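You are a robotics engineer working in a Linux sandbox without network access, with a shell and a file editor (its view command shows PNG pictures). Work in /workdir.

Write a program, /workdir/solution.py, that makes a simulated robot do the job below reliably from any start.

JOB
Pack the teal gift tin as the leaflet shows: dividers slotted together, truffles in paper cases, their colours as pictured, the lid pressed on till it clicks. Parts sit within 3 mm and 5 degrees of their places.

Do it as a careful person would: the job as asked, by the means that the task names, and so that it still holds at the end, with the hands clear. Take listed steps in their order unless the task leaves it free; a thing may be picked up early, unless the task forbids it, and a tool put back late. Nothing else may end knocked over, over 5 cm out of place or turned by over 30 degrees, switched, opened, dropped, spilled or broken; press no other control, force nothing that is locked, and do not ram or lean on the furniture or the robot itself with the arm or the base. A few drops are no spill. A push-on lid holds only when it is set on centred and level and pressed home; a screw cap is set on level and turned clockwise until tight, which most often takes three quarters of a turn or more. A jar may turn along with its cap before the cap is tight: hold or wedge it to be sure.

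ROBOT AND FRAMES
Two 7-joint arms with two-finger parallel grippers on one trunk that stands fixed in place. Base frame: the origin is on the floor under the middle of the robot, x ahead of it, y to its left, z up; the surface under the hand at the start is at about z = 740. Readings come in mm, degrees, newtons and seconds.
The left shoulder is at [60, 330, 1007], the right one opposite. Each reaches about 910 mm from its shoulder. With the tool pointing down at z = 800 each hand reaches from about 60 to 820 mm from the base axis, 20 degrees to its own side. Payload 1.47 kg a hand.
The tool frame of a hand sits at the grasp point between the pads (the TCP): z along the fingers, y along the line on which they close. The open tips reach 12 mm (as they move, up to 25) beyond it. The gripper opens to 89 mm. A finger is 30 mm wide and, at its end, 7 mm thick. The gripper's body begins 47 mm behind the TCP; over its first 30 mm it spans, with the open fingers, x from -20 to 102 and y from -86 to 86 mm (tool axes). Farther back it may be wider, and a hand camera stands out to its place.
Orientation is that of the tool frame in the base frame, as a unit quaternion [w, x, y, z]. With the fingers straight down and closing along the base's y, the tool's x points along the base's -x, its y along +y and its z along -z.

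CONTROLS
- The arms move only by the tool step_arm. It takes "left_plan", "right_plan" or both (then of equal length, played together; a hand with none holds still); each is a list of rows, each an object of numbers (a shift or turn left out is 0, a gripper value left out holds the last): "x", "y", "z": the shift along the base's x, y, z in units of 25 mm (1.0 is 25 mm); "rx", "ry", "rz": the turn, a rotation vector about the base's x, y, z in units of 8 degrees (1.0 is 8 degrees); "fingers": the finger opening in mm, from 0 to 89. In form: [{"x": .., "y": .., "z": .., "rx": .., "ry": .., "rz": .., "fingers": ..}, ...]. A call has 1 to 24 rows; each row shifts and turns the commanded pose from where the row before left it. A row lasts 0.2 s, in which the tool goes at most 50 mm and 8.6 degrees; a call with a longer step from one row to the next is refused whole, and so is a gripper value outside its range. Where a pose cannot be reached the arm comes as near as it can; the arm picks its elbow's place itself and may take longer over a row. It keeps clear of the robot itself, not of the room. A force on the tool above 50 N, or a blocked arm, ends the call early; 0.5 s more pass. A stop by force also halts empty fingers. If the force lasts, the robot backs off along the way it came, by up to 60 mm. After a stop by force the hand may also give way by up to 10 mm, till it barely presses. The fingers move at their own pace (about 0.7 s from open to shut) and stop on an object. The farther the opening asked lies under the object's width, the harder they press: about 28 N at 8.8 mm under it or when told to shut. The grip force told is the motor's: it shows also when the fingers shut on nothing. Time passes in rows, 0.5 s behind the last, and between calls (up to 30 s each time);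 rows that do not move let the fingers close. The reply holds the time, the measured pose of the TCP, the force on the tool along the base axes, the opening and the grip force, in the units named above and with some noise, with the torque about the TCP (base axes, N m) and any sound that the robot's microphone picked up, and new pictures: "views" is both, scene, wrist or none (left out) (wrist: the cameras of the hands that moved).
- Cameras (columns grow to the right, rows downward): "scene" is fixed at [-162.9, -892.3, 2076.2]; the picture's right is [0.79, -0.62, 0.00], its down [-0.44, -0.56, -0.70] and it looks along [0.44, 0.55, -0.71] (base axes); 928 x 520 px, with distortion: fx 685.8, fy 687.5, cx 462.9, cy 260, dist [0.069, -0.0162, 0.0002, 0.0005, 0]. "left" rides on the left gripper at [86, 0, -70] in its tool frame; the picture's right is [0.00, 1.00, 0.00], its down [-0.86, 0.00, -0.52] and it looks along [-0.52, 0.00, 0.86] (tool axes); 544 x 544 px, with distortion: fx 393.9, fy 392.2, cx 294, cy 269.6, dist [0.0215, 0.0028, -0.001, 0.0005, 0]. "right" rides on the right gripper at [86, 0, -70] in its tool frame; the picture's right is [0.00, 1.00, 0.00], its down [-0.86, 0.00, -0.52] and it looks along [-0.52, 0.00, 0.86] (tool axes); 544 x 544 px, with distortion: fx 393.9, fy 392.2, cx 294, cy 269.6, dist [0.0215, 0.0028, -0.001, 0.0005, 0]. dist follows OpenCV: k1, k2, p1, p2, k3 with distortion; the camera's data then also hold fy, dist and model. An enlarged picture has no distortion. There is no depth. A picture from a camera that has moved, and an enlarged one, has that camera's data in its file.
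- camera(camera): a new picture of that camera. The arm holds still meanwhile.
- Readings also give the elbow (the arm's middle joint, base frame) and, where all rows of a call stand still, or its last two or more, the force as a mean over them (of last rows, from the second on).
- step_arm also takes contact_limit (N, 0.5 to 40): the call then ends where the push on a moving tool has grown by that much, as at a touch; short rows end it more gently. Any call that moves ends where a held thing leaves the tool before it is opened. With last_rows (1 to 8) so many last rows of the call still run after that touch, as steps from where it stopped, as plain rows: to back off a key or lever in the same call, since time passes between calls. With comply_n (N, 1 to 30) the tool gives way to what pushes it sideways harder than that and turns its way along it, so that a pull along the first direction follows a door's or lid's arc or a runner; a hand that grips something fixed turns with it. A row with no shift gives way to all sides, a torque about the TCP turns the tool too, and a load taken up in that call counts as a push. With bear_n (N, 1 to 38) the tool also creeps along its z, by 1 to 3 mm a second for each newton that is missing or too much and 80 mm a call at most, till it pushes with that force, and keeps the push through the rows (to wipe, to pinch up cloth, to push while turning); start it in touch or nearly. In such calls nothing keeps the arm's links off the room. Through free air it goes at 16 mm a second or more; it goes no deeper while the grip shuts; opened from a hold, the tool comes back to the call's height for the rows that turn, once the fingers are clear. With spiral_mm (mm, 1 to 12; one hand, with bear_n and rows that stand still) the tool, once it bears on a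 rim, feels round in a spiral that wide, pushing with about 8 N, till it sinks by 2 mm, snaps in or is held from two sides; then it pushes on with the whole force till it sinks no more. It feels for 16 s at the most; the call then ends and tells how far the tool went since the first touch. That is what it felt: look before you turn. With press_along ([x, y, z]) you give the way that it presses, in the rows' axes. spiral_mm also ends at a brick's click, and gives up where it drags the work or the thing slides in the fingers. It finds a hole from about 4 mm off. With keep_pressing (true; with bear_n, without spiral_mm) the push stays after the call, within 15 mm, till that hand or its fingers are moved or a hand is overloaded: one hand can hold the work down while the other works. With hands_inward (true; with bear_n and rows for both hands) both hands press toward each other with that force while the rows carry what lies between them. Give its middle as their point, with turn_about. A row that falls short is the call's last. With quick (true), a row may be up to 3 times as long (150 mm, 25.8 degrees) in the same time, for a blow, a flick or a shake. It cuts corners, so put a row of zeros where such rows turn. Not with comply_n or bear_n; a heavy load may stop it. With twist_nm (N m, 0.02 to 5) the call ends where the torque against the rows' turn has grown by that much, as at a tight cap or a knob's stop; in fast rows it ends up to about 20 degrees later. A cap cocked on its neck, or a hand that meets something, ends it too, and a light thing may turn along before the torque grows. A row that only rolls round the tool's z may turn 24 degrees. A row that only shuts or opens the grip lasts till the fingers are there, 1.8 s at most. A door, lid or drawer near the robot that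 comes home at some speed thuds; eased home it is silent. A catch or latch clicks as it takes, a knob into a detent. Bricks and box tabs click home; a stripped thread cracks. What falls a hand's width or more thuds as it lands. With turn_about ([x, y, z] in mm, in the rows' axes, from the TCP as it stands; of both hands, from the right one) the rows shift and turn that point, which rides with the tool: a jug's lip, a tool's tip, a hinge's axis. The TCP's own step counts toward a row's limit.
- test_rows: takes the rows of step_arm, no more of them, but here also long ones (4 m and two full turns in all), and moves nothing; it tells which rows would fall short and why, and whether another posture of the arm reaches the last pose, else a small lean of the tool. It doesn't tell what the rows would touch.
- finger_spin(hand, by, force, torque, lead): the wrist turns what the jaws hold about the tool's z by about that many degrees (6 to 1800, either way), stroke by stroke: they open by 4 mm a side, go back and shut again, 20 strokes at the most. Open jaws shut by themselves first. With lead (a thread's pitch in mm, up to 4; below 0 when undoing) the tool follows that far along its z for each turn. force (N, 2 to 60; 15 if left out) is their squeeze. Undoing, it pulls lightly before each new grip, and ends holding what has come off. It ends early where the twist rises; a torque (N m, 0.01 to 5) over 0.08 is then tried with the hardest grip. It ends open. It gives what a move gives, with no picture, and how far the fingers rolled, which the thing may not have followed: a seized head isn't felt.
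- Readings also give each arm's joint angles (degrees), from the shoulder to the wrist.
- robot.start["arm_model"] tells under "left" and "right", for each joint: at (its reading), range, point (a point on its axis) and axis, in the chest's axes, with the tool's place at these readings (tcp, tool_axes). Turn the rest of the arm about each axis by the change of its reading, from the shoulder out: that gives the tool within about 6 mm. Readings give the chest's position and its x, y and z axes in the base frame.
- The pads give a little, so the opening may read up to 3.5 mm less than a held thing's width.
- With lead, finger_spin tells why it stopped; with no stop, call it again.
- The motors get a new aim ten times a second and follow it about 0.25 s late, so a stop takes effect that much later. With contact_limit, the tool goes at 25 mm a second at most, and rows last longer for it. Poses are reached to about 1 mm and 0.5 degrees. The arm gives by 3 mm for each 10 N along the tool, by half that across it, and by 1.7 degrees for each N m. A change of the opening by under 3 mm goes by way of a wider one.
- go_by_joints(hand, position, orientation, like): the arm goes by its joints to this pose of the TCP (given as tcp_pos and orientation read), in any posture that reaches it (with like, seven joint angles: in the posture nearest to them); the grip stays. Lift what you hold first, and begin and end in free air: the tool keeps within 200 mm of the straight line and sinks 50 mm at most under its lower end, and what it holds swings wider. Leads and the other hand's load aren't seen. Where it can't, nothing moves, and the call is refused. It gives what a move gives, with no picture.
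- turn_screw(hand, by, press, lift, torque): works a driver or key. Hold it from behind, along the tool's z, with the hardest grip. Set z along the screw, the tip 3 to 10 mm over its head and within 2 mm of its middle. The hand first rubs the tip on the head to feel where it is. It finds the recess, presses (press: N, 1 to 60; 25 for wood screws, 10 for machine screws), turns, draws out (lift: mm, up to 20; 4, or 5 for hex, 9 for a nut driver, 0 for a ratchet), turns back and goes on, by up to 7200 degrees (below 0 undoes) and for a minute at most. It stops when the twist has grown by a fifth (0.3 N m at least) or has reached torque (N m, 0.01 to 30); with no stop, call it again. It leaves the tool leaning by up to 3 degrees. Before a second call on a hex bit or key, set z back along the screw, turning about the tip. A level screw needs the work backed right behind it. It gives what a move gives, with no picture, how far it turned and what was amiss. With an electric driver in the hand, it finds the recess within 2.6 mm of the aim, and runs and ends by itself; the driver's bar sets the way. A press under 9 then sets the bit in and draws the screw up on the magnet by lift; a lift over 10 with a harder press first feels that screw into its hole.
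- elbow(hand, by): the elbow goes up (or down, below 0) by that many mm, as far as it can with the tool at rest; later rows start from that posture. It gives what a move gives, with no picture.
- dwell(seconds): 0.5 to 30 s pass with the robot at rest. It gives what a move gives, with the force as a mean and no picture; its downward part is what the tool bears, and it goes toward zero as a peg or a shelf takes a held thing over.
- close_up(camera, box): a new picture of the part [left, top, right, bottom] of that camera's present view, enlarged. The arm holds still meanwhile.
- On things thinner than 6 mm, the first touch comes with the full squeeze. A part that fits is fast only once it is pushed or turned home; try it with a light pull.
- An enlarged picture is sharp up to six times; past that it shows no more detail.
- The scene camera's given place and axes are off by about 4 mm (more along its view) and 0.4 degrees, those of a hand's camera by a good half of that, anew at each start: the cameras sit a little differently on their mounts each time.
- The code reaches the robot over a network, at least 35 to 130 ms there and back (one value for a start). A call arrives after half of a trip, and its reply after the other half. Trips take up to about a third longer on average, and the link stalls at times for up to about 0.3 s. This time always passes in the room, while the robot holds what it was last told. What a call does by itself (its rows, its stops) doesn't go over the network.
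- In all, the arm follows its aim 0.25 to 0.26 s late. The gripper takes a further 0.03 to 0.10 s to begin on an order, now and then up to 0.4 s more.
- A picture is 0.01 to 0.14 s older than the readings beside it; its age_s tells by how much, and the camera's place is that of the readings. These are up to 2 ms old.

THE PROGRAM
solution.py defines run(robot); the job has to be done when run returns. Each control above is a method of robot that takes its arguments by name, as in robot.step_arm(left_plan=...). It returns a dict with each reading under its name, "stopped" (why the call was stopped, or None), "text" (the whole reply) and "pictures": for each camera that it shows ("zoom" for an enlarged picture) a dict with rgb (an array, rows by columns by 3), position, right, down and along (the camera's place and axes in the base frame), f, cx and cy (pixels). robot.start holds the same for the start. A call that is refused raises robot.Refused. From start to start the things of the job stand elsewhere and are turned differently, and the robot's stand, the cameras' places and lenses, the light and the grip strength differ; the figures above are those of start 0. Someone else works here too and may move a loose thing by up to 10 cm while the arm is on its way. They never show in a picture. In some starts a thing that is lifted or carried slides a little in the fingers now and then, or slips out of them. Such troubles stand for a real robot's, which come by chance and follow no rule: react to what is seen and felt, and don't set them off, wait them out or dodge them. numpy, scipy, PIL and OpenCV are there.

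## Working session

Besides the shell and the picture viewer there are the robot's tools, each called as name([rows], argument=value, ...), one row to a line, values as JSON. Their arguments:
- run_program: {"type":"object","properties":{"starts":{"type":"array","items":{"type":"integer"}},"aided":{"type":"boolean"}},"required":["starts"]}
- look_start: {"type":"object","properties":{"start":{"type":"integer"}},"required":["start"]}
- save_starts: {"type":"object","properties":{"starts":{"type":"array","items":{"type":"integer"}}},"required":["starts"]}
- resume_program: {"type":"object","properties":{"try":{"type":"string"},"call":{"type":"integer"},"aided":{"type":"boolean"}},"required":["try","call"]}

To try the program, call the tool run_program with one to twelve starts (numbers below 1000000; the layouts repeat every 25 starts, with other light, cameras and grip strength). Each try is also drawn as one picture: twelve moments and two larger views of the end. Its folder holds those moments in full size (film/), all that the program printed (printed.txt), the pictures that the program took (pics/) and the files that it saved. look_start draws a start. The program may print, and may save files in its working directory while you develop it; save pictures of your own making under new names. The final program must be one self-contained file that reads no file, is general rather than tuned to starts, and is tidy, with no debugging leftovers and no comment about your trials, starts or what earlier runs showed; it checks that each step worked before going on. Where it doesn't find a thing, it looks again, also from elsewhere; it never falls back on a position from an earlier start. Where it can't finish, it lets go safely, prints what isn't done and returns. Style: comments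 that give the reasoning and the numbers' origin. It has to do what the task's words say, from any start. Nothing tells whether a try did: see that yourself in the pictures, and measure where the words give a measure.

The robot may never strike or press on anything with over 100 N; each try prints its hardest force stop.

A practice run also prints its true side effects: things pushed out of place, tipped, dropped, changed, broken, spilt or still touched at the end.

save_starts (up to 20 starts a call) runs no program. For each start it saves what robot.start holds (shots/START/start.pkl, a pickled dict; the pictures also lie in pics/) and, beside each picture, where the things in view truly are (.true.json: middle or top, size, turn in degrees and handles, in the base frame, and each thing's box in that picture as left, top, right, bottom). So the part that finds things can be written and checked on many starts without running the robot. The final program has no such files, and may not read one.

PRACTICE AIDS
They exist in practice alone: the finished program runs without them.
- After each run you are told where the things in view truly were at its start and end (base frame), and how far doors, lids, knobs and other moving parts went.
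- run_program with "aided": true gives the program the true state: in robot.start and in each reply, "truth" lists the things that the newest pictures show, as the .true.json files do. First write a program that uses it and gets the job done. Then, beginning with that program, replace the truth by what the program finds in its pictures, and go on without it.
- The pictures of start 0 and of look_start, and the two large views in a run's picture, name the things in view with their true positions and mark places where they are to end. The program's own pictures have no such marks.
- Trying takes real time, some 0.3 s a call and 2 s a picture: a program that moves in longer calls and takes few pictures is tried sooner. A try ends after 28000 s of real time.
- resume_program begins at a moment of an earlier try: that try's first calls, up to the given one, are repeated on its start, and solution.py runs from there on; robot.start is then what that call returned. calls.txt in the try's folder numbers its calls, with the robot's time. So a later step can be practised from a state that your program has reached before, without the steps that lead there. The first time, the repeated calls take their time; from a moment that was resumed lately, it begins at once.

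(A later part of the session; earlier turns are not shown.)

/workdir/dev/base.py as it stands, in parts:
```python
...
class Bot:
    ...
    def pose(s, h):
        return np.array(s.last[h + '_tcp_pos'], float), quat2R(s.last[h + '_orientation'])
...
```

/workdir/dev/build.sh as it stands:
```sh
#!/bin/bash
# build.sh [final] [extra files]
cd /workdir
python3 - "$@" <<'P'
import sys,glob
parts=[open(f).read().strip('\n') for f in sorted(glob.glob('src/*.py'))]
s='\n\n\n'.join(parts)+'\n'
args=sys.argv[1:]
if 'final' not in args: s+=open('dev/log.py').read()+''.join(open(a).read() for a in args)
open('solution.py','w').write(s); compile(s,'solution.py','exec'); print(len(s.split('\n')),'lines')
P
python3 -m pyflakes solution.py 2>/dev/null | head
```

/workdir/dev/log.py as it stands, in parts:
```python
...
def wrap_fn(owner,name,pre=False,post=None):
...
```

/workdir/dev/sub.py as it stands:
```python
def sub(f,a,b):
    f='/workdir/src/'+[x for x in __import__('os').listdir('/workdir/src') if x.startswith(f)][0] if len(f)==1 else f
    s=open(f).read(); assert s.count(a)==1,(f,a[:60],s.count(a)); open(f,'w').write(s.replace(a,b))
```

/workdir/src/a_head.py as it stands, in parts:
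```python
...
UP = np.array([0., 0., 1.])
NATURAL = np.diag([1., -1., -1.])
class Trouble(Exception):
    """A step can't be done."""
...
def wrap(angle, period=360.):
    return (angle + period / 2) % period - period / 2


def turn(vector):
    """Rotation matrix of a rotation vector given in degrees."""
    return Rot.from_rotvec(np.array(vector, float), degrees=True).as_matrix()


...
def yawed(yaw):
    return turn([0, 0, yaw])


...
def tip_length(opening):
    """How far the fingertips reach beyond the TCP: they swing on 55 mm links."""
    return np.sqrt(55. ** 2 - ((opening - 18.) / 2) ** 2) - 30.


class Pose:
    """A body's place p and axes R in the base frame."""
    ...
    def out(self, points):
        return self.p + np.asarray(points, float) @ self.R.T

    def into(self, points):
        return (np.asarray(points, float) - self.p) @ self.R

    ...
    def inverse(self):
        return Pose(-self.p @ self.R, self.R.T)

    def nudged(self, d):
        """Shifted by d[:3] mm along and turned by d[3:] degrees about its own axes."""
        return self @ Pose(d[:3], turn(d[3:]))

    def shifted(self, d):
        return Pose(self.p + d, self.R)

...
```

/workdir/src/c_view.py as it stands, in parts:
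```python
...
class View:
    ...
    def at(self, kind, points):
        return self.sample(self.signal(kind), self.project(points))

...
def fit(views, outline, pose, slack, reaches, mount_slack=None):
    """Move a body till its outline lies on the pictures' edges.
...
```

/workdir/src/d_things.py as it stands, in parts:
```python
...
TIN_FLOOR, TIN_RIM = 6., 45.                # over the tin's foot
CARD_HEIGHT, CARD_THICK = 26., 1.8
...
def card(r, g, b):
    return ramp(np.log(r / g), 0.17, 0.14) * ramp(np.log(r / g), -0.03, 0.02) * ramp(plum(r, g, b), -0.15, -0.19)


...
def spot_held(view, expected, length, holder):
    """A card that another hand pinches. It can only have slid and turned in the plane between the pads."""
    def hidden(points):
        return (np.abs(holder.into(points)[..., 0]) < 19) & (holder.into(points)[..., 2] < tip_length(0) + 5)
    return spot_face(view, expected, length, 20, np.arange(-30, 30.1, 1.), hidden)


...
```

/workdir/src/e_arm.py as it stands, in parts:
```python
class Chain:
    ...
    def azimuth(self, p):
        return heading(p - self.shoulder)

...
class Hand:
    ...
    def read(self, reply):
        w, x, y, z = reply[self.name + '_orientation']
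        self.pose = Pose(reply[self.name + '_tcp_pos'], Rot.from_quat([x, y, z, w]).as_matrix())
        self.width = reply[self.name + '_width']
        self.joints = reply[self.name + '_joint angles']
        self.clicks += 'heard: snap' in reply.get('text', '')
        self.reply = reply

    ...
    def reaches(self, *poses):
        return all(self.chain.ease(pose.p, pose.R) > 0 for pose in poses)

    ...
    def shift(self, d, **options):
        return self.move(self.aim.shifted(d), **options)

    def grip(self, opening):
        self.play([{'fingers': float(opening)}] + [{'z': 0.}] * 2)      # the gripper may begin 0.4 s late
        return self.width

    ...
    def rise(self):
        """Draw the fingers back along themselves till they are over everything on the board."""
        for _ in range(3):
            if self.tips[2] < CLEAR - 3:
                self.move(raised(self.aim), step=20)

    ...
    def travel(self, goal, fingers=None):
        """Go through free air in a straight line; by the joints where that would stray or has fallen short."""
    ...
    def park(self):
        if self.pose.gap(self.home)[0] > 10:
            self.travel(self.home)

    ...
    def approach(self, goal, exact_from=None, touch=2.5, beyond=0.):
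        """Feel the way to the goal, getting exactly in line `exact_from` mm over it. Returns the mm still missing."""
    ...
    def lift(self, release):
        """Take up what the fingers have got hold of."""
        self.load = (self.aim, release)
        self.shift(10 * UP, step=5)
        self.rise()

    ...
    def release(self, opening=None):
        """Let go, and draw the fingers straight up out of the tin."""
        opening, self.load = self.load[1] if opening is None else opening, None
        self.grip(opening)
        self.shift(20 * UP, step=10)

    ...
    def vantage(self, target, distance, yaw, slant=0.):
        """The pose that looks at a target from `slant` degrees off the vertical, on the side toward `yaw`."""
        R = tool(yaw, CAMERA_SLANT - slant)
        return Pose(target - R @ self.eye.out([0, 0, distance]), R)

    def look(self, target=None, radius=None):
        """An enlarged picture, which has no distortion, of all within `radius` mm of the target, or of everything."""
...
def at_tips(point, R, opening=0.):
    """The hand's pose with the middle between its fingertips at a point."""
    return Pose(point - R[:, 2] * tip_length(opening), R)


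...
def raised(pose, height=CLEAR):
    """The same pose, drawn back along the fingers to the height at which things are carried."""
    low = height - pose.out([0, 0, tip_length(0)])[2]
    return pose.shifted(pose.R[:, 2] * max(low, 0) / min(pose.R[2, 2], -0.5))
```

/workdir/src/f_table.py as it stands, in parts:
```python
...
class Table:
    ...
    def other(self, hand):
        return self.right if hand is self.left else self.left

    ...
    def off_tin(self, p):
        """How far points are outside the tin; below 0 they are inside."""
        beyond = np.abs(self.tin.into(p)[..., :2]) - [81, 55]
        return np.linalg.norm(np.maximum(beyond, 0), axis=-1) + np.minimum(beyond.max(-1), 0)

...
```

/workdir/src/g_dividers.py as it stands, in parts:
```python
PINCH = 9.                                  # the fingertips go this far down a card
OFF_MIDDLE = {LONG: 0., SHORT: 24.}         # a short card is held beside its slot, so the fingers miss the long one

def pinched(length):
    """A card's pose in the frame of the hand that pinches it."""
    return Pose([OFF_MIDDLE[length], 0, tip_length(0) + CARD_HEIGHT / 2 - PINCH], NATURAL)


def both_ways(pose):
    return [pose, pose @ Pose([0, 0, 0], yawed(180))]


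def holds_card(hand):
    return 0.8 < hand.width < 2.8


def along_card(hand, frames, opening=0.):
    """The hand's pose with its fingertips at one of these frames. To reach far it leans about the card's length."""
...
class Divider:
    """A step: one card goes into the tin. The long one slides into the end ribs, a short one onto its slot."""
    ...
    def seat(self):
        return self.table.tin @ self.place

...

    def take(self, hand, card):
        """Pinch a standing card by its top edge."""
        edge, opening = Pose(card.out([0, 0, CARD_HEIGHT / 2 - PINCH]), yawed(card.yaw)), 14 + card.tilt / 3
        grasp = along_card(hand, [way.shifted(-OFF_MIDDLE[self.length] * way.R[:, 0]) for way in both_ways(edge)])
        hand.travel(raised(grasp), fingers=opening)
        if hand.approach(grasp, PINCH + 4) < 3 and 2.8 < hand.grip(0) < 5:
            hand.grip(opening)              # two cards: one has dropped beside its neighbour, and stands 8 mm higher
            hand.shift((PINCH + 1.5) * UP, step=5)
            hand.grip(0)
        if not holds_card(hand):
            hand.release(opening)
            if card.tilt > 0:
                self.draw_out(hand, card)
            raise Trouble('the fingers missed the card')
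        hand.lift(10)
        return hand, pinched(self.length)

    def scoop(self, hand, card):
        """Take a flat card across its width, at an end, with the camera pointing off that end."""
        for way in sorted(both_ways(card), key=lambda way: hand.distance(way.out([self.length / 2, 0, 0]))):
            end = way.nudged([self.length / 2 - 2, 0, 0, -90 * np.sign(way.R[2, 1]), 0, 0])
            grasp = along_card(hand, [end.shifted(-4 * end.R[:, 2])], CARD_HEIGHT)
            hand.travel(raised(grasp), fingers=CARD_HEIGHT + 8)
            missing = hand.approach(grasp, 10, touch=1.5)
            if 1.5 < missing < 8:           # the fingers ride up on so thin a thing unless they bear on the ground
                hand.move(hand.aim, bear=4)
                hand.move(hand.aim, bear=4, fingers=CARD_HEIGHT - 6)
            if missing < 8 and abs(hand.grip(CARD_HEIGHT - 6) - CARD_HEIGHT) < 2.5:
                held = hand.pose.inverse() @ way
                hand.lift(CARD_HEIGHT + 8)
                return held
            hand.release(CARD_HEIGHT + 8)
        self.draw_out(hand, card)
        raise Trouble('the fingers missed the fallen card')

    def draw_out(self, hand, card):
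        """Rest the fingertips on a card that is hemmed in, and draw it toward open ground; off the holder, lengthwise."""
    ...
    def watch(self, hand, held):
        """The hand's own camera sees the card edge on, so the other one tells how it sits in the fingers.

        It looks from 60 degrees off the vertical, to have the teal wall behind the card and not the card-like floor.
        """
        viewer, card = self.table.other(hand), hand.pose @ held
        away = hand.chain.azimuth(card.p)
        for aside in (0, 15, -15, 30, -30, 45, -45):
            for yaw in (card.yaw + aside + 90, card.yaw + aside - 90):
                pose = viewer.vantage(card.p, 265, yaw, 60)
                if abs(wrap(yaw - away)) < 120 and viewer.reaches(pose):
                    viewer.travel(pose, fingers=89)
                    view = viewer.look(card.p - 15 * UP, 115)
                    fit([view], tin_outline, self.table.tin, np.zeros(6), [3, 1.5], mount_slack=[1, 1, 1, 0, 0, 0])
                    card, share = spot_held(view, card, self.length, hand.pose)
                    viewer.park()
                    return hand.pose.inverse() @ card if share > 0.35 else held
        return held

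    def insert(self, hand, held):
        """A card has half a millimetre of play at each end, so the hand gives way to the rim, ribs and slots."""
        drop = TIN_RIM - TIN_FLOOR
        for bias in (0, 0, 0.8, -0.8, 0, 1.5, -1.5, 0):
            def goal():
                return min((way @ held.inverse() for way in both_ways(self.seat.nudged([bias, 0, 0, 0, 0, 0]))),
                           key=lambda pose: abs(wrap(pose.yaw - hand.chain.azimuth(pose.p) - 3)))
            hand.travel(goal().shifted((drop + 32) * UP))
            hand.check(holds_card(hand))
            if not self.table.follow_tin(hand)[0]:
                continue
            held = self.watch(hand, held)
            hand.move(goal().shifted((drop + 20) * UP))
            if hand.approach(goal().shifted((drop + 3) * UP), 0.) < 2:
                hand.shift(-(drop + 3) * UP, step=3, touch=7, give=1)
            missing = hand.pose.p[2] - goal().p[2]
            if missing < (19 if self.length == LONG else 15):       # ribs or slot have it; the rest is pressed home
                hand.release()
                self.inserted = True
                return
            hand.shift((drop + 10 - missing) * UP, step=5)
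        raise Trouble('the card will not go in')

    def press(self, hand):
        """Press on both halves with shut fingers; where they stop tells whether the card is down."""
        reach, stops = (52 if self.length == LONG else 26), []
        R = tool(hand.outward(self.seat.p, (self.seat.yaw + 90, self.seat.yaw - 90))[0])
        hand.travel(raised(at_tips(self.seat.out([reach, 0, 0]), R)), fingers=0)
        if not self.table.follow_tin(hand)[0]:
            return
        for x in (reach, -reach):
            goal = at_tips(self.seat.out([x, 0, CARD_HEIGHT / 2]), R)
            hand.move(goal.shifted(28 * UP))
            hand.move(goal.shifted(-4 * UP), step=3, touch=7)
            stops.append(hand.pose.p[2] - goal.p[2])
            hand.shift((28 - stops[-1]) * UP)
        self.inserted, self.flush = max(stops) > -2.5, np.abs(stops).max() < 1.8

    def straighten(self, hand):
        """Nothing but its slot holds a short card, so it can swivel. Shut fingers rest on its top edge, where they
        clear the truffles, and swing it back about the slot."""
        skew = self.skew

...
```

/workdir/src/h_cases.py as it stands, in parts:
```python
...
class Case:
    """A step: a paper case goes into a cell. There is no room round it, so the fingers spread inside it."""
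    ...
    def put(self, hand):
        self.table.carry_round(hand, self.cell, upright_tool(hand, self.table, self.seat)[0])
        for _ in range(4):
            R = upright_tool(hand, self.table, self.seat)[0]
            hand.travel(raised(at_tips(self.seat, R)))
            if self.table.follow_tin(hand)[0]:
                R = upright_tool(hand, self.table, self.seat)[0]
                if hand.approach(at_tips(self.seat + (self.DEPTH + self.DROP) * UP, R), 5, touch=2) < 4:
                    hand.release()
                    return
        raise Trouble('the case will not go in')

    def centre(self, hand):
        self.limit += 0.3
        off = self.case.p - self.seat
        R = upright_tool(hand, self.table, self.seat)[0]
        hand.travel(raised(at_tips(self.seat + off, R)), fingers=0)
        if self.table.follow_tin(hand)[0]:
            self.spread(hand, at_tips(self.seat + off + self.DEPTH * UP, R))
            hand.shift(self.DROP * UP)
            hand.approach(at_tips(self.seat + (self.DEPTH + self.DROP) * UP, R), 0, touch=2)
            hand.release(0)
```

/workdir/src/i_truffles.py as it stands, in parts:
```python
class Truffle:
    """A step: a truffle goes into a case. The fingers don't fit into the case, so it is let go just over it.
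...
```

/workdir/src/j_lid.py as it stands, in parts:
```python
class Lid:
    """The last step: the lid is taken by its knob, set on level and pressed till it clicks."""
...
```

```bash
cd /workdir; python3 - <<'P'
exec(open('dev/sub.py').read())
sub('h','''R), 5, touch=2) < 4:
                    hand.release()
                    return
        raise Trouble('the case will not go in')
''','''R), 5, touch=2) < 4:
                    self.let_go(hand)
                    return
        raise Trouble('the case will not go in')

    def let_go(self, hand):
        """A case may stay wedged on the shut fingers. Unless its sides show in the cell, open them to push it off."""
        hand.release(0)
        hand.rise()
        sides = Pose(self.seat, yawed(hand.pose.yaw)).out([[x, y, 12] for x in (0, 3, 6) for y in (-16.5, 16.5)])
        if hand.look(self.seat, 40).at(brown, sides).mean() < 0.1:
            hand.approach(at_tips(self.seat + (TIN_RIM - TIN_FLOOR - 6) * UP, hand.aim.R), touch=2)
            hand.release(Truffle.LET_GO)
''')
sub('h','''R), 0, touch=2)
            hand.release(0)''','''R), 0, touch=2)
            self.let_go(hand)''')
# dividers
sub('g','''def pinched(length):
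    """A card's pose in the frame of the hand that pinches it."""
    return Pose([OFF_MIDDLE[length], 0, tip_length(0) + CARD_HEIGHT / 2 - PINCH], NATURAL)


''','')
sub('g','''        edge, opening = Pose(card.out([0, 0, CARD_HEIGHT / 2 - PINCH]), yawed(card.yaw)), 14 + card.tilt / 3
        grasp = along_card(hand, [way.shifted(-OFF_MIDDLE[self.length] * way.R[:, 0]) for way in both_ways(edge)])
''','''        opening = 14 + card.tilt / 3
        grasp = along_card(hand, [Pose(way.out([-OFF_MIDDLE[self.length], 0, CARD_HEIGHT / 2 - PINCH]), yawed(way.yaw))
                                  for way in both_ways(card)])
''')
sub('g','''            if card.tilt > 0:
                self.draw_out(hand, card)
            raise Trouble('the fingers missed the card')
        hand.lift(10)
        return hand, pinched(self.length)
''','''            if card.tilt > 0 and self.table.off_tin(card.p) > 0:
                self.draw_out(hand, card)
            raise Trouble('the fingers missed the card')
        held = pinched(hand, card)
        hand.lift(10)
        return hand, held
''')
sub('g','''def holds_card(hand):''','''def pinched(hand, card):
    """A card's pose in the frame of the hand that has pinched it, and so has turned it into the plane between the pads."""
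    way = max((hand.pose.inverse() @ way for way in both_ways(card)), key=lambda way: way.R[0, 0])
    depth = tip_length(0) + CARD_HEIGHT / 2 - PINCH + OFF_MIDDLE[self.length] * way.R[2, 0]
    return Pose([way.p[0], 0, depth], turn([0, -np.degrees(np.arcsin(way.R[2, 0])), 0]) @ NATURAL)


def holds_card(hand):''')
P
grep -n "pinched" src/*.py
```

```text
src/g_dividers.py:9:def pinched(hand, card):
src/g_dividers.py:10:    """A card's pose in the frame of the hand that has pinched it, and so has turned it into the plane between the pads."""
src/g_dividers.py:101:        held = pinched(hand, card)
```

```bash
cd /workdir; python3 - <<'P'
exec(open('dev/sub.py').read())
s=open('src/g_dividers.py').read()
a=s.index('def pinched'); b=s.index('def holds_card'); s=s[:a]+s[b:]
a=s.index('    def take(self'); b=s.index('    def scoop')
s=s[:a]+'''    def take(self, hand, card):
        """Pinch a standing card by its top edge."""
        spot, opening = np.array([-OFF_MIDDLE[self.length], 0, CARD_HEIGHT / 2 - PINCH]), 14 + card.tilt / 3
        grasp = along_card(hand, [Pose(way.out(spot), yawed(way.yaw)) for way in both_ways(card)])
        hand.travel(raised(grasp), fingers=opening)
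        if hand.approach(grasp, PINCH + 4) < 3 and 2.8 < hand.grip(0) < 5:
            hand.grip(opening)              # two cards: one has dropped beside its neighbour, and stands 8 mm higher
            hand.shift((PINCH + 1.5) * UP, step=5)
            hand.grip(0)
        if not holds_card(hand):
            hand.release(opening)
            if card.tilt > 0 and self.table.off_tin(card.p) > 0:
                self.draw_out(hand, card)
            raise Trouble('the fingers missed the card')
        # The pads turn the card into their plane; its slope and its place along its length stay as they were.
        card = max(both_ways(card), key=lambda way: way.R[:, 0] @ grasp.R[:, 0])
        R = NATURAL @ turn([0, -np.degrees(np.arcsin(card.R[2, 0])), 0])
        held = Pose([hand.pose.into(card.out(spot))[0], 0, tip_length(0)] - R @ spot, R)
        hand.lift(10)
        return hand, held

'''+s[b:]
a=s.index('        viewer, card = self.table.other(hand), hand.pose @ held'); b=s.index('    def insert')
s=s[:a]+'''        viewer, card = self.table.other(hand), hand.pose @ held
        yaws = sorted(hand.chain.azimuth(card.p) + np.arange(-117, 118, 6), key=lambda yaw: -abs(wrap(yaw - card.yaw, 180)))
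        yaw = next((yaw for yaw in yaws if viewer.reaches(viewer.vantage(card.p, 265, yaw, 60))), None)
        if yaw is None:
            return held
        aside = wrap(yaw - card.yaw - 90, 180)
        if abs(aside) > 40:                 # the camera can't get in front of the card, so the card turns toward it
            hand.travel(Pose(card.p, yawed(aside - 30 * np.sign(aside)) @ card.R) @ held.inverse())
        viewer.travel(viewer.vantage(card.p, 265, yaw, 60), fingers=89)
        view = viewer.look(card.p - 15 * UP, 115)
        fit([view], tin_outline, self.table.tin, np.zeros(6), [3, 1.5], mount_slack=[1, 1, 1, 0, 0, 0])
        card, share = spot_held(view, hand.pose @ held, self.length, hand.pose)
        viewer.park()
        return hand.pose.inverse() @ card if share > 0.35 else held

'''+s[b:]
open('src/g_dividers.py','w').write(s)
sub('g','''        self.inserted, self.flush = max(stops) > -2.5, np.abs(stops).max() < 1.8
''','''        self.inserted, self.flush = max(stops) > -2.5, np.abs(stops).max() < 1.8
        if max(stops) > 20 and self.card is not None:       # one end rests on the tin's rim, so it has to come out again
            slope = np.degrees(np.arctan2(stops[0] - stops[1], 2 * reach))
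            top = Pose(self.card.p + (CARD_HEIGHT / 2 + np.mean(stops)) * UP, self.seat.R @ turn([0, -slope, 0]))
            self.insert(*self.take(hand, top.nudged([0, 0, -CARD_HEIGHT / 2, 0, 0, 0])))
''')
P
cat > /tmp/x1.py <<'P'

# test: first watch of the first short card is 5 mm wrong; cases are taken deep so they may wedge
_w=Divider.watch
def w(self,hand,held):
    r=_w(self,hand,held)
    if not getattr(self,'_bad',0) and self.name!='the second short divider':
        self._bad=1; return r.shifted(np.array([-5.,0,0]))
    return r
Divider.watch=w
_sp=Case.spread
def sp(self,hand,grasp):
    if self.case is None:
        hand.travel(raised(grasp), fingers=0); hand.approach(grasp.shifted(-7*UP),12,touch=6); hand.grip(self.SPREAD)
    else: _sp(self,hand,grasp)
Case.spread=sp
_plan=plan
def plan(table):
    s=_plan(table); return s[:7]+s[-1:]
Lid.done=lambda s,v: True
wrap_fn(Case,'let_go',True)
P
dev/build.sh /tmp/x1.py
```

```text
1975 lines
```

run_program(starts=[32,44,19], aided=true)

```text
start 32: the program ran to its end; ended at 613 s after 362 calls; force stops 0; side effects: none; picture: runs/043_start32/film.png
truly, at the start (base frame, mm): gift tin middle [531.0, 186.0, 776.0], turned -2.0 degrees; long divider middle [745.0, 375.0, 771.0], turned -90.0 degrees; short divider middle [673.0, 375.0, 771.0], turned -90.0 degrees; short divider middle [709.0, 375.0, 771.0], turned -90.0 degrees; paper case middle [482.0, 453.0, 763.0], turned 63.0 degrees; dark truffle middle [664.0, -17.0, 774.0], turned -90.0 degrees; paper case middle [418.0, 351.0, 757.0], turned -82.0 degrees; coconut truffle middle [604.0, -17.0, 774.0], turned -40.0 degrees; paper case middle [567.0, 458.0, 763.0], turned -166.0 degrees; pistachio truffle middle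 [664.0, -133.0, 774.0], turned 10.0 degrees; paper case middle [505.0, 531.0, 763.0], turned 172.0 degrees; pistachio truffle middle [604.0, -75.0, 774.0], turned 60.0 degrees; paper case middle [807.0, 415.0, 756.0], turned -75.0 degrees; coconut truffle middle [604.0, -133.0, 774.0], turned 110.0 degrees; paper case middle [641.0, 487.0, 763.0], turned 112.0 degrees; dark truffle middle [664.0, -75.0, 774.0], turned 160.0 degrees
truly, at the end (base frame, mm): gift tin middle [532.0, 187.0, 776.0], turned -3.0 degrees; long divider middle [532.0, 187.0, 773.0], turned -3.0 degrees; short divider middle [558.0, 185.0, 773.0], turned -92.0 degrees; short divider middle [506.0, 188.0, 773.0], turned -92.0 degrees; paper case middle [532.0, 212.0, 769.0], turned 70.0 degrees; dark truffle middle [664.0, -17.0, 774.0], turned -90.0 degrees; paper case middle [418.0, 351.0, 757.0], turned -82.0 degrees; coconut truffle middle [604.0, -17.0, 774.0], turned -40.0 degrees; paper case middle [567.0, 458.0, 763.0], turned -166.0 degrees; pistachio truffle middle [664.0, -133.0, 774.0], turned 10.0 degrees; paper case middle [558.0, 194.0, 795.0], turned -150.0 degrees; pistachio truffle middle [604.0, -75.0, 774.0], turned 60.0 degrees; paper case middle [807.0, 415.0, 756.0], turned -75.0 degrees; coconut truffle middle [604.0, -133.0, 774.0], turned 110.0 degrees; paper case middle [480.0, 216.0, 769.0], turned 107.0 degrees; dark truffle middle [664.0, -75.0, 774.0], turned 160.0 degrees
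paper case 3: a case lies tipped in its cell
paper case 3: a case lies tipped in its cell
paper case 3: a case lies tipped in its cell
paper case 3: a case lies tipped in its cell
paper case 3: a case lies tipped in its cell
paper case 3: a case lies tipped in its cell
paper case 3: a case lies tipped in its cell
paper case 3: a case lies tipped in its cell
paper case 3: a case lies tipped in its cell
Stopped: paper case 3 did not work out. Not done: paper case 3, paper case 4, the lid
t=613 calls=362 pics=66

start 44: the program ran to its end; ended at 335 s after 187 calls; force stops 0; side effects: none; picture: runs/043_start44/film.png
truly, at the start (base frame, mm): gift tin middle [539.0, 110.0, 776.0], turned -90.0 degrees; long divider middle [745.0, 325.0, 771.0], turned -90.0 degrees; short divider middle [673.0, 325.0, 771.0], turned -90.0 degrees; short divider middle [709.0, 325.0, 771.0], turned -90.0 degrees; paper case middle [594.0, 333.0, 763.0], turned -15.0 degrees; dark truffle middle [664.0, -67.0, 774.0], turned -90.0 degrees; paper case middle [436.0, 365.0, 763.0], turned -57.0 degrees; coconut truffle middle [604.0, -67.0, 774.0], turned -40.0 degrees; paper case middle [532.0, 478.0, 763.0], turned -136.0 degrees; pistachio truffle middle [664.0, -183.0, 774.0], turned 10.0 degrees; paper case middle [792.0, 354.0, 763.0], turned -89.0 degrees; pistachio truffle middle [604.0, -125.0, 774.0], turned 60.0 degrees; paper case middle [418.0, 284.0, 757.0], turned -99.0 degrees; coconut truffle middle [604.0, -183.0, 774.0], turned 110.0 degrees; paper case middle [552.0, 397.0, 763.0], turned 20.0 degrees; dark truffle middle [664.0, -125.0, 774.0], turned 160.0 degrees
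truly, at the end (base frame, mm): gift tin middle [539.0, 110.0, 776.0], turned -90.0 degrees; long divider middle [553.0, 103.0, 781.0], turned -90.0 degrees; short divider middle [673.0, 325.0, 771.0], turned -90.0 degrees; short divider middle [709.0, 325.0, 771.0], turned -90.0 degrees; paper case middle [594.0, 333.0, 763.0], turned -15.0 degrees; dark truffle middle [664.0, -67.0, 774.0], turned -90.0 degrees; paper case middle [436.0, 365.0, 763.0], turned -57.0 degrees; coconut truffle middle [604.0, -67.0, 774.0], turned -40.0 degrees; paper case middle [532.0, 478.0, 763.0], turned -136.0 degrees; pistachio truffle middle [664.0, -183.0, 774.0], turned 10.0 degrees; paper case middle [792.0, 354.0, 763.0], turned -89.0 degrees; pistachio truffle middle [604.0, -125.0, 774.0], turned 60.0 degrees; paper case middle [418.0, 284.0, 757.0], turned -99.0 degrees; coconut truffle middle [604.0, -183.0, 774.0], turned 110.0 degrees; paper case middle [552.0, 397.0, 763.0], turned 20.0 degrees; dark truffle middle [664.0, -125.0, 774.0], turned 160.0 degrees
Stopped: the long divider did not work out. Not done: the long divider, the first short divider, the second short divider, paper case 1, paper case 2, paper case 3, paper case 4, the lid
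t=335 calls=187 pics=41

start 19: the program ran to its end; ended at 607 s after 364 calls; force stops 0; side effects: none; picture: runs/043_start19/film.png
truly, at the start (base frame, mm): gift tin middle [539.0, 110.0, 776.0], turned -90.0 degrees; long divider middle [745.0, 325.0, 771.0], turned -90.0 degrees; short divider middle [673.0, 325.0, 771.0], turned -90.0 degrees; short divider middle [709.0, 325.0, 771.0], turned -90.0 degrees; paper case middle [594.0, 333.0, 763.0], turned -15.0 degrees; dark truffle middle [664.0, -67.0, 774.0], turned -90.0 degrees; paper case middle [436.0, 365.0, 763.0], turned -57.0 degrees; coconut truffle middle [604.0, -67.0, 774.0], turned -40.0 degrees; paper case middle [532.0, 478.0, 763.0], turned -136.0 degrees; pistachio truffle middle [664.0, -183.0, 774.0], turned 10.0 degrees; paper case middle [792.0, 354.0, 763.0], turned -89.0 degrees; pistachio truffle middle [604.0, -125.0, 774.0], turned 60.0 degrees; paper case middle [418.0, 284.0, 757.0], turned -99.0 degrees; coconut truffle middle [604.0, -183.0, 774.0], turned 110.0 degrees; paper case middle [552.0, 397.0, 763.0], turned 20.0 degrees; dark truffle middle [664.0, -125.0, 774.0], turned 160.0 degrees
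truly, at the end (base frame, mm): gift tin middle [539.0, 110.0, 776.0], turned -90.0 degrees; long divider middle [539.0, 110.0, 773.0], turned -90.0 degrees; short divider middle [540.0, 136.0, 773.0], turned 0.0 degrees; short divider middle [540.0, 84.0, 773.0], turned -1.0 degrees; paper case middle [565.0, 111.0, 769.0], turned -14.0 degrees; dark truffle middle [664.0, -67.0, 774.0], turned -90.0 degrees; paper case middle [566.0, 58.0, 769.0], turned -58.0 degrees; coconut truffle middle [604.0, -67.0, 774.0], turned -40.0 degrees; paper case middle [513.0, 162.0, 769.0], turned -141.0 degrees; pistachio truffle middle [664.0, -183.0, 774.0], turned 10.0 degrees; paper case middle [792.0, 354.0, 763.0], turned -89.0 degrees; pistachio truffle middle [604.0, -125.0, 774.0], turned 60.0 degrees; paper case middle [418.0, 284.0, 757.0], turned -99.0 degrees; coconut truffle middle [604.0, -183.0, 774.0], turned 110.0 degrees; paper case middle [565.0, 162.0, 769.0], turned 20.0 degrees; dark truffle middle [664.0, -125.0, 774.0], turned 160.0 degrees
The tin is packed.
t=607 calls=364 pics=58
```

```bash
cd /workdir; for r in 32 44 19; do echo == $r; sed -n '12,200p' runs/043_start$r/log.txt | grep -v "= done\|follow_tin\|calibrate\|= approach\|= grip" | cut -c1-210 | head -$([ $r = 44 ] && echo 30 || echo 88); done
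```

```text
== 32
 108.4 c53   > take the long divider left <744.4,374.1,771.0 y-90.0 t0.0>
 123.2 c61   = take -> (left <0.0,0.0,28.3 y0.0 t0.0>) 
 123.2 c61   > insert the long divider left <0.0,0.0,28.3 y0.0 t0.0>
 126.4 c63    > watch the long divider left <0.0,0.0,28.3 y0.0 t0.0>
 131.0 c66     = spot_held v021 (<526.1,187.4,844.4 y-2.5 t0.2> 0.81) TRUE long divider [527.0, 187.0, 845.0] y-3.0 t0
 137.8 c68    = watch -> <-2.2,0.0,28.0 y-0.0 t0.5> 
 146.6 c74    = push left tips [540.7 185.7 799.4] short by 23.5
 151.2 c78    > watch the long divider left <-7.2,0.0,28.0 y-0.0 t0.5>
 155.8 c81     = spot_held v023 (<535.5,187.3,844.8 y-2.4 t10.7> 0.70) TRUE long divider [536.0, 187.0, 846.0] y-2.0 t10
 162.6 c83    = watch -> <-1.3,0.0,26.9 y-0.0 t11.1> 
 175.1 c91    = push left tips [532.6 185.7 775. ] short by 0.9
 181.7 c96   = inspect  -> v024 TRUE tin [532.0, 186.0, 776.0] y-2.0 (est-true [-0.4 -0.1]); l[ 0  0 19] y0 t0
 181.7 c96   > press the long divider left
 190.3 c100   = push left tips [583.1 183.9 786.1] short by 4.9
 196.0 c103   = push left tips [478.3 186.6 785.9] short by 4.7
 202.2 c107  = inspect  -> v026 TRUE tin [532.0, 186.0, 776.0] y-2.0 (est-true [-0.5 -0.1]); l[ 0  0 19] y0 t0
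 205.6 c109  = spot_standing v027 (<672.0,375.4,771.0 y-89.9 t0.0> 0.99) TRUE short divider [672.0, 375.0, 771.0] y-90.0 t0
 205.6 c109  > take the first short divider left <672.0,375.4,771.0 y-89.9 t0.0>
 226.6 c121  = take -> (left <24.8,0.0,28.3 y0.0 t0.0>) 
 226.6 c121  > insert the first short divider left <24.8,0.0,28.3 y0.0 t0.0>
 228.8 c123   > watch the first short divider left <24.8,0.0,28.3 y0.0 t0.0>
 236.9 c127    = spot_held v029 (<555.6,185.7,843.0 y-67.2 t0.8> 0.72) TRUE short divider [556.0, 186.0, 844.0] y-67.0 t1
 244.3 c129   = watch -> <24.6,0.0,29.8 y-0.0 t0.3> 
 251.3 c135   > watch the first short divider left <19.6,0.0,29.8 y-0.0 t0.3>
 258.9 c139    = spot_held v031 (<559.8,183.9,839.5 y-67.2 t5.0> 0.71) TRUE short divider [560.0, 184.0, 841.0] y-67.0 t5
 266.0 c141   = watch -> <24.2,0.0,34.3 y-0.0 t5.0> 
 275.3 c146   = push left tips [558.9 209.7 780.7] short by 1.2
 282.9 c151  = inspect  -> v032 TRUE tin [532.0, 186.0, 776.0] y-2.0 (est-true [-0.4 -0.2]); l[ 0  0 19] y0 t0 s[26  0 20] y0 t0
 282.9 c151  > press the first short divider left
 290.4 c155   = push left tips [560.1 211.1 786.1] short by 4.9
 296.1 c158   = push left tips [558.8 158.5 786. ] short by 4.8
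 303.7 c164  = inspect  -> v034 TRUE tin [532.0, 186.0, 776.0] y-2.0 (est-true [-0.4 -0.2]); l[ 0  0 19] y0 t0 s[26  0 20] y0 t0
 307.3 c166  = spot_standing v035 (<707.1,373.7,771.0 y-90.0 t0.0> 0.99) TRUE short divider [708.0, 375.0, 771.0] y-90.0 t0
 307.3 c166  > take the second short divider left <707.1,373.7,771.0 y-90.0 t0.0>
 327.3 c177  = take -> (left <22.6,0.0,28.3 y0.0 t0.0>) 
 327.3 c177  > insert the second short divider left <22.6,0.0,28.3 y0.0 t0.0>
 329.7 c179   > watch the second short divider left <22.6,0.0,28.3 y0.0 t0.0>
 337.0 c183    = spot_held v037 (<506.6,186.6,839.3 y-110.8 t3.3> 0.78) TRUE short divider [507.0, 188.0, 840.0] y-111.0 t2
 342.4 c185   = watch -> <22.4,0.0,31.9 y-0.0 t3.1> 
 352.7 c191   = push left tips [505.4 209.8 779.7] short by 1.5
 360.3 c196  = inspect  -> v038 TRUE tin [532.0, 187.0, 776.0] y-3.0 (est-true [-0.6 -0.7]); l[-1  0 19] y0 t0 s[25 -1 20] y0 t3 s[-27   0  19] y0 t0
 360.3 c196  > press the second short divider left
 369.4 c201   = push left tips [508.1 213.6 785.7] short by 4.4
 375.0 c204   = push left tips [504.4 162.9 786.2] short by 5.0
 381.9 c210  = inspect  -> v040 TRUE tin [532.0, 187.0, 776.0] y-3.0 (est-true [-0.6 -0.6]); l[ 0  0 19] y0 t0 s[26 -1 20] y0 t0 s[-26   0  19] y0 t4
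 381.9 c210  > take paper case 1
 386.6 c212   = fit_case (v041) (<640.4,487.0,753.5 y-0.0 t0.0> 0.91) TRUE paper case [641.0, 487.0, 763.0] y112.0 t0
 391.8 c214   = push left tips [640.5 487.  773.3] short by -0.7
 393.6 c215   = push left tips [641.8 487.  763.4] short by 0.8
 398.1 c218  = take -> left 
 398.1 c218  > put paper case 1 left
 411.7 c227   > let_go paper case 1 left
 418.4 c233  = inspect  -> v044 TRUE tin [532.0, 187.0, 776.0] y-3.0 (est-true [-0.9 -0.7]); l[ 0  0 19] y0 t0 s[26 -1 20] y0 t0 s[-26   0  19] y0 t4 pa[-2 -1  9]
 418.4 c233  > centre paper case 1 left
 435.8 c244   > let_go paper case 1 left
 442.4 c250  = inspect  -> v047 TRUE tin [532.0, 187.0, 776.0] y-3.0 (est-true [-0.6 -0.6]); l[ 0  0 19] y0 t0 s[26 -1 20] y0 t0 s[-26   0  19] y0 t4 pa[-1  0  9]
 442.4 c250  > take paper case 2
 450.0 c255   = fit_case (v048) (<481.7,453.0,753.5 y-0.0 t0.0> 0.97) TRUE paper case [482.0, 453.0, 763.0] y63.0 t0
 455.1 c257   = push left tips [481.  453.8 774. ] short by 0.0
 464.2 c264   = push left tips [482.1 453.3 762.7] short by 0.3
 468.8 c267  = take -> left 
 468.8 c267  > put paper case 2 left
 478.1 c273   > let_go paper case 2 left
 484.8 c279  = inspect  -> v051 TRUE tin [532.0, 187.0, 776.0] y-3.0 (est-true [-0.7 -0.7]); l[ 0  0 19] y0 t0 s[26 -1 20] y0 t0 s[-26   0  19] y0 t4 pa[-2  0  9] pa[-1  0  9]
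 484.8 c279  > centre paper case 2 left
 514.5 c300   > let_go paper case 2 left
 521.1 c306  = inspect  -> v054 TRUE tin [532.0, 187.0, 776.0] y-3.0 (est-true [-1.1 -0.8]); l[ 0  0 19] y0 t0 s[26 -1 20] y0 t0 s[-26   0  19] y0 t4 pa[-1 -1  9] pa[-1  0  9]
 521.1 c306  > take paper case 3
 525.1 c308   = fit_case (v055) (<504.7,531.1,753.5 y0.0 t0.0> 0.96) TRUE paper case [505.0, 531.0, 763.0] y172.0 t0
 533.3 c312   = push left tips [504.3 530.9 772.8] short by -1.2
 542.5 c319   = push left tips [506.1 532.7 762.9] short by 0.6
 547.1 c322  = take -> left 
 547.1 c322  > put paper case 3 left
 564.1 c334   > let_go paper case 3 left
 582.4 c344  = inspect  -> v058 TRUE tin [532.0, 187.0, 776.0] y-3.0 (est-true [-0.7 -0.6]); l[ 0  0 19] y0 t0 s[26 -1 20] y0 t0 s[-26   0  19] y0 t4 pa[-1 -1  9] pa[ 26 -18  36] pa[-1  0  9]
 586.2 c346  = inspect  -> v059 TRUE tin [532.0, 187.0, 776.0] y-3.0 (est-true [-0.5 -0.9]); l[ 0  0 19] y0 t0 s[26 -1 20] y0 t0 s[-26   0  19] y0 t4 pa[-1 -1  9] pa[ 26 -18  36] pa[-1  0  9]
 589.1 c348  = inspect  -> v060 TRUE tin [532.0, 187.0, 776.0] y-3.0 (est-true [-0.5 -0.8]); l[ 0  0 19] y0 t0 s[26 -1 20] y0 t0 s[-26   0  19] y0 t4 pa[-1 -1  9] pa[ 26 -18  36] pa[-1  0  9]
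 592.0 c350  = inspect  -> v061 TRUE tin [532.0, 187.0, 776.0] y-3.0 (est-true [-0.5 -0.9]); l[ 0  0 19] y0 t0 s[26 -1 20] y0 t0 s[-26   0  19] y0 t4 pa[-1 -1  9] pa[ 26 -18  36] pa[-1  0  9]
 595.4 c352  = inspect  -> v062 TRUE tin [532.0, 187.0, 776.0] y-3.0 (est-true [-0.5 -0.8]); l[ 0  0 19] y0 t0 s[26 -1 20] y0 t0 s[-26   0  19] y0 t4 pa[-1 -1  9] pa[ 26 -18  36] pa[-1  0  9]
 598.2 c354  = inspect  -> v063 TRUE tin [532.0, 187.0, 776.0] y-3.0 (est-true [-0.5 -0.8]); l[ 0  0 19] y0 t0 s[26 -1 20] y0 t0 s[-26   0  19] y0 t4 pa[-1 -1  9] pa[ 26 -18  36] pa[-1  0  9]
 601.1 c356  = inspect  -> v064 TRUE tin [532.0, 187.0, 776.0] y-3.0 (est-true [-0.5 -0.9]); l[ 0  0 19] y0 t0 s[26 -1 20] y0 t0 s[-26   0  19] y0 t4 pa[-1 -1  9] pa[ 26 -18  36] pa[-1  0  9]
 604.0 c358  = inspect  -> v065 TRUE tin [532.0, 187.0, 776.0] y-3.0 (est-true [-0.5 -0.8]); l[ 0  0 19] y0 t0 s[26 -1 20] y0 t0 s[-26   0  19] y0 t4 pa[-1 -1  9] pa[ 26 -18  36] pa[-1  0  9]
 607.3 c360  = inspect  -> v066 TRUE tin [532.0, 187.0, 776.0] y-3.0 (est-true [-0.5 -0.9]); l[ 0  0 19] y0 t0 s[26 -1 20] y0 t0 s[-26   0  19] y0 t4 pa[-1 -1  9] pa[ 26 -18  36] pa[-1  0  9]
== 44
 115.8 c57   > take the long divider left <745.0,324.7,771.0 y-90.1 t0.0>
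 130.6 c64   = take -> (left <-0.3,0.0,28.3 y0.0 t0.0>) 
 130.6 c64   > insert the long divider left <-0.3,0.0,28.3 y0.0 t0.0>
 133.2 c66    > watch the long divider left <-0.3,0.0,28.3 y0.0 t0.0>
 139.5 c70     = spot_held v023 (<537.5,110.3,843.5 y-105.9 t0.5> 0.56) TRUE long divider [538.0, 111.0, 844.0] y-106.0 t0
 146.3 c72    = watch -> <-0.5,-0.0,28.2 y0.0 t0.4> 
 158.7 c80    = push left tips [540.  105.1 794.1] short by 18.0
 166.2 c85   = inspect  -> v024 TRUE tin [539.0, 110.0, 776.0] y-90.0 (est-true [ 0.2 -0. ]); l[ 5  1 39] y0 t15
 166.2 c85   > press the long divider left
 172.1 c89    = push left tips [545.3  57.7 819. ] short by 37.7
 177.8 c92    = push left tips [538.6 162.3 781. ] short by -0.2
 182.9 c96   = inspect  -> v026 TRUE tin [539.0, 110.0, 776.0] y-90.0 (est-true [-0.1 -0.3]); l[ 6 13 27] y0 t90
 182.9 c96   > press the long divider left
 190.0 c100   = push left tips [538.6  59.  794.7] short by 13.4
 196.1 c103   = push left tips [540.3 163.2 781.2] short by 0.0
 201.2 c107  = inspect  -> v028 TRUE tin [539.0, 110.0, 776.0] y-90.0 (est-true [ 0.  -0.3]); l[ 6 13 27] y0 t90
 201.2 c107  > press the long divider left
 208.8 c111   = push left tips [540.1  58.7 795. ] short by 13.7
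 214.9 c114   = push left tips [541.1 163.6 780.9] short by -0.3
 222.6 c120  = inspect  -> v030 TRUE tin [539.0, 110.0, 776.0] y-90.0 (est-true [-0.2  0. ]); l[ 6 13 27] y0 t90
 222.6 c120  > press the long divider left
 229.9 c124   = push left tips [540.2  58.2 795.2] short by 13.9
 236.0 c127   = push left tips [539.8 161.6 780.6] short by -0.6
 241.1 c131  = inspect  -> v032 TRUE tin [539.0, 110.0, 776.0] y-90.0 (est-true [ 0.3 -0.2]); l[ 7 14 27] y0 t90
 241.1 c131  > press the long divider left
 248.3 c135   = push left tips [540.   58.  795.2] short by 13.9
 254.5 c138   = push left tips [539.9 161.  780.7] short by -0.5
 259.6 c142  = inspect  -> v034 TRUE tin [539.0, 110.0, 776.0] y-90.0 (est-true [ 0.2 -0.3]); l[ 7 14 27] y0 t90
 259.6 c142  > press the long divider left
 266.6 c146   = push left tips [539.   57.9 794.9] short by 13.6
== 19
 112.0 c57   > take the long divider left <744.8,324.1,771.0 y-90.2 t0.0>
 126.9 c65   = take -> (left <-0.9,0.0,28.3 y0.0 t0.0>) 
 126.9 c65   > insert the long divider left <-0.9,0.0,28.3 y0.0 t0.0>
 129.5 c67    > watch the long divider left <-0.9,0.0,28.3 y0.0 t0.0>
 136.9 c71     = spot_held v023 (<537.3,111.1,839.6 y-69.6 t0.3> 0.73) TRUE long divider [537.0, 111.0, 841.0] y-70.0 t0
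 144.8 c73    = watch -> <-1.6,-0.0,30.0 y0.0 t0.4> 
 159.3 c83    = push left tips [539.9 102.8 798.5] short by 19.8
 163.9 c87    > watch the long divider left <-6.6,-0.0,30.0 y0.0 t0.4>
 171.3 c91     = spot_held v025 (<542.0,102.3,845.4 y-69.6 t11.2> 0.70) TRUE long divider [542.0, 103.0, 846.0] y-70.0 t11
 179.3 c93    = watch -> <-0.2,-0.0,28.8 y0.0 t10.8> 
 193.6 c102   = push left tips [538.7 108.4 776.5] short by 0.1
 201.2 c107  = inspect  -> v026 TRUE tin [539.0, 110.0, 776.0] y-90.0 (est-true [-0.5 -0.6]); l[ 0  0 19] y0 t0
 201.2 c107  > press the long divider left
 209.0 c111   = push left tips [542.3  59.6 786.1] short by 4.7
 214.9 c114   = push left tips [542.  158.7 786.1] short by 5.0
 219.9 c118  = inspect  -> v028 TRUE tin [539.0, 110.0, 776.0] y-90.0 (est-true [-0.2 -0.6]); l[ 0  0 19] y0 t0
 225.5 c122  = spot_standing v029 (<709.5,324.5,771.0 y-90.4 t0.0> 0.99) TRUE short divider [710.0, 325.0, 771.0] y-90.0 t0
 225.5 c122  > take the first short divider left <709.5,324.5,771.0 y-90.4 t0.0>
 241.1 c129  = take -> (left <23.5,0.0,28.3 y0.0 t0.0>) 
 241.1 c129  > insert the first short divider left <23.5,0.0,28.3 y0.0 t0.0>
 247.7 c134   > watch the first short divider left <23.5,0.0,28.3 y0.0 t0.0>
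 252.1 c137    = spot_held v031 (<538.3,83.0,844.6 y-0.2 t0.2> 0.86) TRUE short divider [538.0, 83.0, 846.0] y0.0 t0
 257.8 c139   = watch -> <23.1,-0.0,29.3 y0.0 t0.0> 
 265.5 c144   = push left tips [523.4  82.4 802.5] short by 25.4
 269.9 c148   > watch the first short divider left <18.1,-0.0,29.3 y0.0 t0.0>
 274.4 c151    = spot_held v033 (<542.7,83.0,848.0 y-0.3 t8.4> 0.86) TRUE short divider [543.0, 83.0, 849.0] y0.0 t8
 280.0 c153   = watch -> <23.7,-0.0,24.8 y0.0 t8.3> 
 295.0 c163   = push left tips [515.9  83.5 776.9] short by 0.1
 301.8 c168  = inspect  -> v034 TRUE tin [539.0, 110.0, 776.0] y-90.0 (est-true [-0.1 -0.5]); l[ 1  0 19] y0 t0 s[27  0 19] y0 t0
 301.8 c168  > press the first short divider left
 310.6 c172   = push left tips [567.3  81.5 785.9] short by 4.6
 316.2 c175   = push left tips [513.6  83.2 786. ] short by 4.7
 322.3 c179  = inspect  -> v036 TRUE tin [539.0, 110.0, 776.0] y-90.0 (est-true [-0.2 -0.4]); l[ 1  0 19] y0 t0 s[26  1 19] y0 t0
 326.1 c181  = spot_standing v037 (<674.4,324.9,771.0 y-90.5 t0.0> 0.99) TRUE short divider [674.0, 326.0, 771.0] y-90.0 t0
 326.1 c181  > take the second short divider left <674.4,324.9,771.0 y-90.5 t0.0>
 340.0 c187  = take -> (left <23.9,0.0,28.3 y0.0 t0.0>) 
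 340.0 c187  > insert the second short divider left <23.9,0.0,28.3 y0.0 t0.0>
 343.2 c189   > watch the second short divider left <23.9,0.0,28.3 y0.0 t0.0>
 347.7 c192    = spot_held v039 (<539.2,135.7,842.6 y-0.2 t0.5> 0.79) TRUE short divider [539.0, 136.0, 844.0] y0.0 t0
 353.9 c194   = watch -> <23.2,-0.0,29.5 y-0.0 t0.2> 
 368.8 c204   = push left tips [515.6 136.3 777.4] short by -0.5
 375.2 c209  = inspect  -> v040 TRUE tin [539.0, 110.0, 776.0] y-90.0 (est-true [-0.1 -0.5]); l[ 0  0 19] y0 t0 s[-26   0  20] y0 t0 s[26  1 19] y0 t0
 375.2 c209  > press the second short divider left
 388.2 c216   = push left tips [563.4 135.2 785.7] short by 4.5
 393.9 c219   = push left tips [514.7 135.4 786.2] short by 5.0
 400.0 c223  = inspect  -> v042 TRUE tin [539.0, 110.0, 776.0] y-90.0 (est-true [-0.  -0.6]); l[ 0  0 19] y0 t0 s[-26   1  20] y0 t0 s[26  1 19] y0 t0
 400.0 c223  > take paper case 1
 407.9 c228   = fit_case (v043) (<551.8,396.6,753.5 y-0.0 t0.0> 0.98) TRUE paper case [552.0, 397.0, 763.0] y20.0 t0
 413.1 c230   = push left tips [552.3 396.9 773.8] short by -0.2
 422.1 c237   = push left tips [552.6 396.6 762.5] short by -0.7
 426.7 c240  = take -> left 
 426.7 c240  > put paper case 1 left
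 446.1 c254   > let_go paper case 1 left
 455.1 c262  = inspect  -> v046 TRUE tin [539.0, 110.0, 776.0] y-90.0 (est-true [ 0.1 -0.6]); l[ 0  0 19] y0 t0 s[-26   1  20] y0 t0 s[26  1 19] y0 t0 pa[ 0  0 10]
 455.1 c262  > take paper case 2
 462.7 c267   = fit_case (v047) (<593.8,332.5,753.5 y0.0 t0.0> 0.91) TRUE paper case [594.0, 333.0, 763.0] y-15.0 t0
 467.8 c269   = push left tips [593.3 331.7 773.8] short by -0.2
 471.0 c271   = push left tips [593.8 333.  762. ] short by 0.2
 476.8 c275  = take -> left 
 476.8 c275  > put paper case 2 left
 500.6 c293   > let_go paper case 2 left
 507.4 c299  = inspect  -> v050 TRUE tin [539.0, 110.0, 776.0] y-90.0 (est-true [-0.1 -0.5]); l[ 0  0 19] y0 t0 s[-26   1  20] y0 t0 s[26  1 19] y0 t0 pa[-1  0 10] pa[ 0  0 10]
 507.4 c299  > take paper case 3
 511.1 c301   = fit_case (v051) (<435.9,364.4,753.5 y0.0 t0.0> 0.99) TRUE paper case [436.0, 365.0, 763.0] y-57.0 t0
 516.2 c303   = push left tips [436.5 364.8 773.7] short by -0.3
 525.2 c310   = push left tips [435.9 364.8 762.4] short by -0.4
 529.9 c313  = take -> left 
 529.9 c313  > put paper case 3 left
 545.2 c323   > let_go paper case 3 left
 552.1 c329  = inspect  -> v054 TRUE tin [539.0, 110.0, 776.0] y-90.0 (est-true [-0.1 -0.5]); l[ 0  0 19] y0 t0 s[-26   1  20] y0 t0 s[26  1 19] y0 t0 pa[-1  0 10] pa[0 1 9] pa[ 0  0 10]
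 552.1 c329  > take paper case 4
 556.9 c331   = fit_case (v055) (<531.8,477.6,753.5 y0.0 t0.0> 0.98) TRUE paper case [532.0, 478.0, 763.0] y-136.0 t0
 565.0 c335   = push left tips [530.  475.9 772.9] short by -1.1
 569.4 c338   = push left tips [532.3 478.7 763. ] short by 1.0
 574.2 c341  = take -> left 
 574.2 c341  > put paper case 4 left
 595.5 c356   > let_go paper case 4 left
 602.5 c362  = inspect  -> v058 TRUE tin [539.0, 110.0, 776.0] y-90.0 (est-true [ 0.  -0.5]); l[ 0  0 19] y0 t0 s[-26   1  20] y0 t0 s[26  1 19] y0 t0 pa[-1  0 10] pa[0 1 9] pa[ 0  0 10] pa[ 0  0 10]
```

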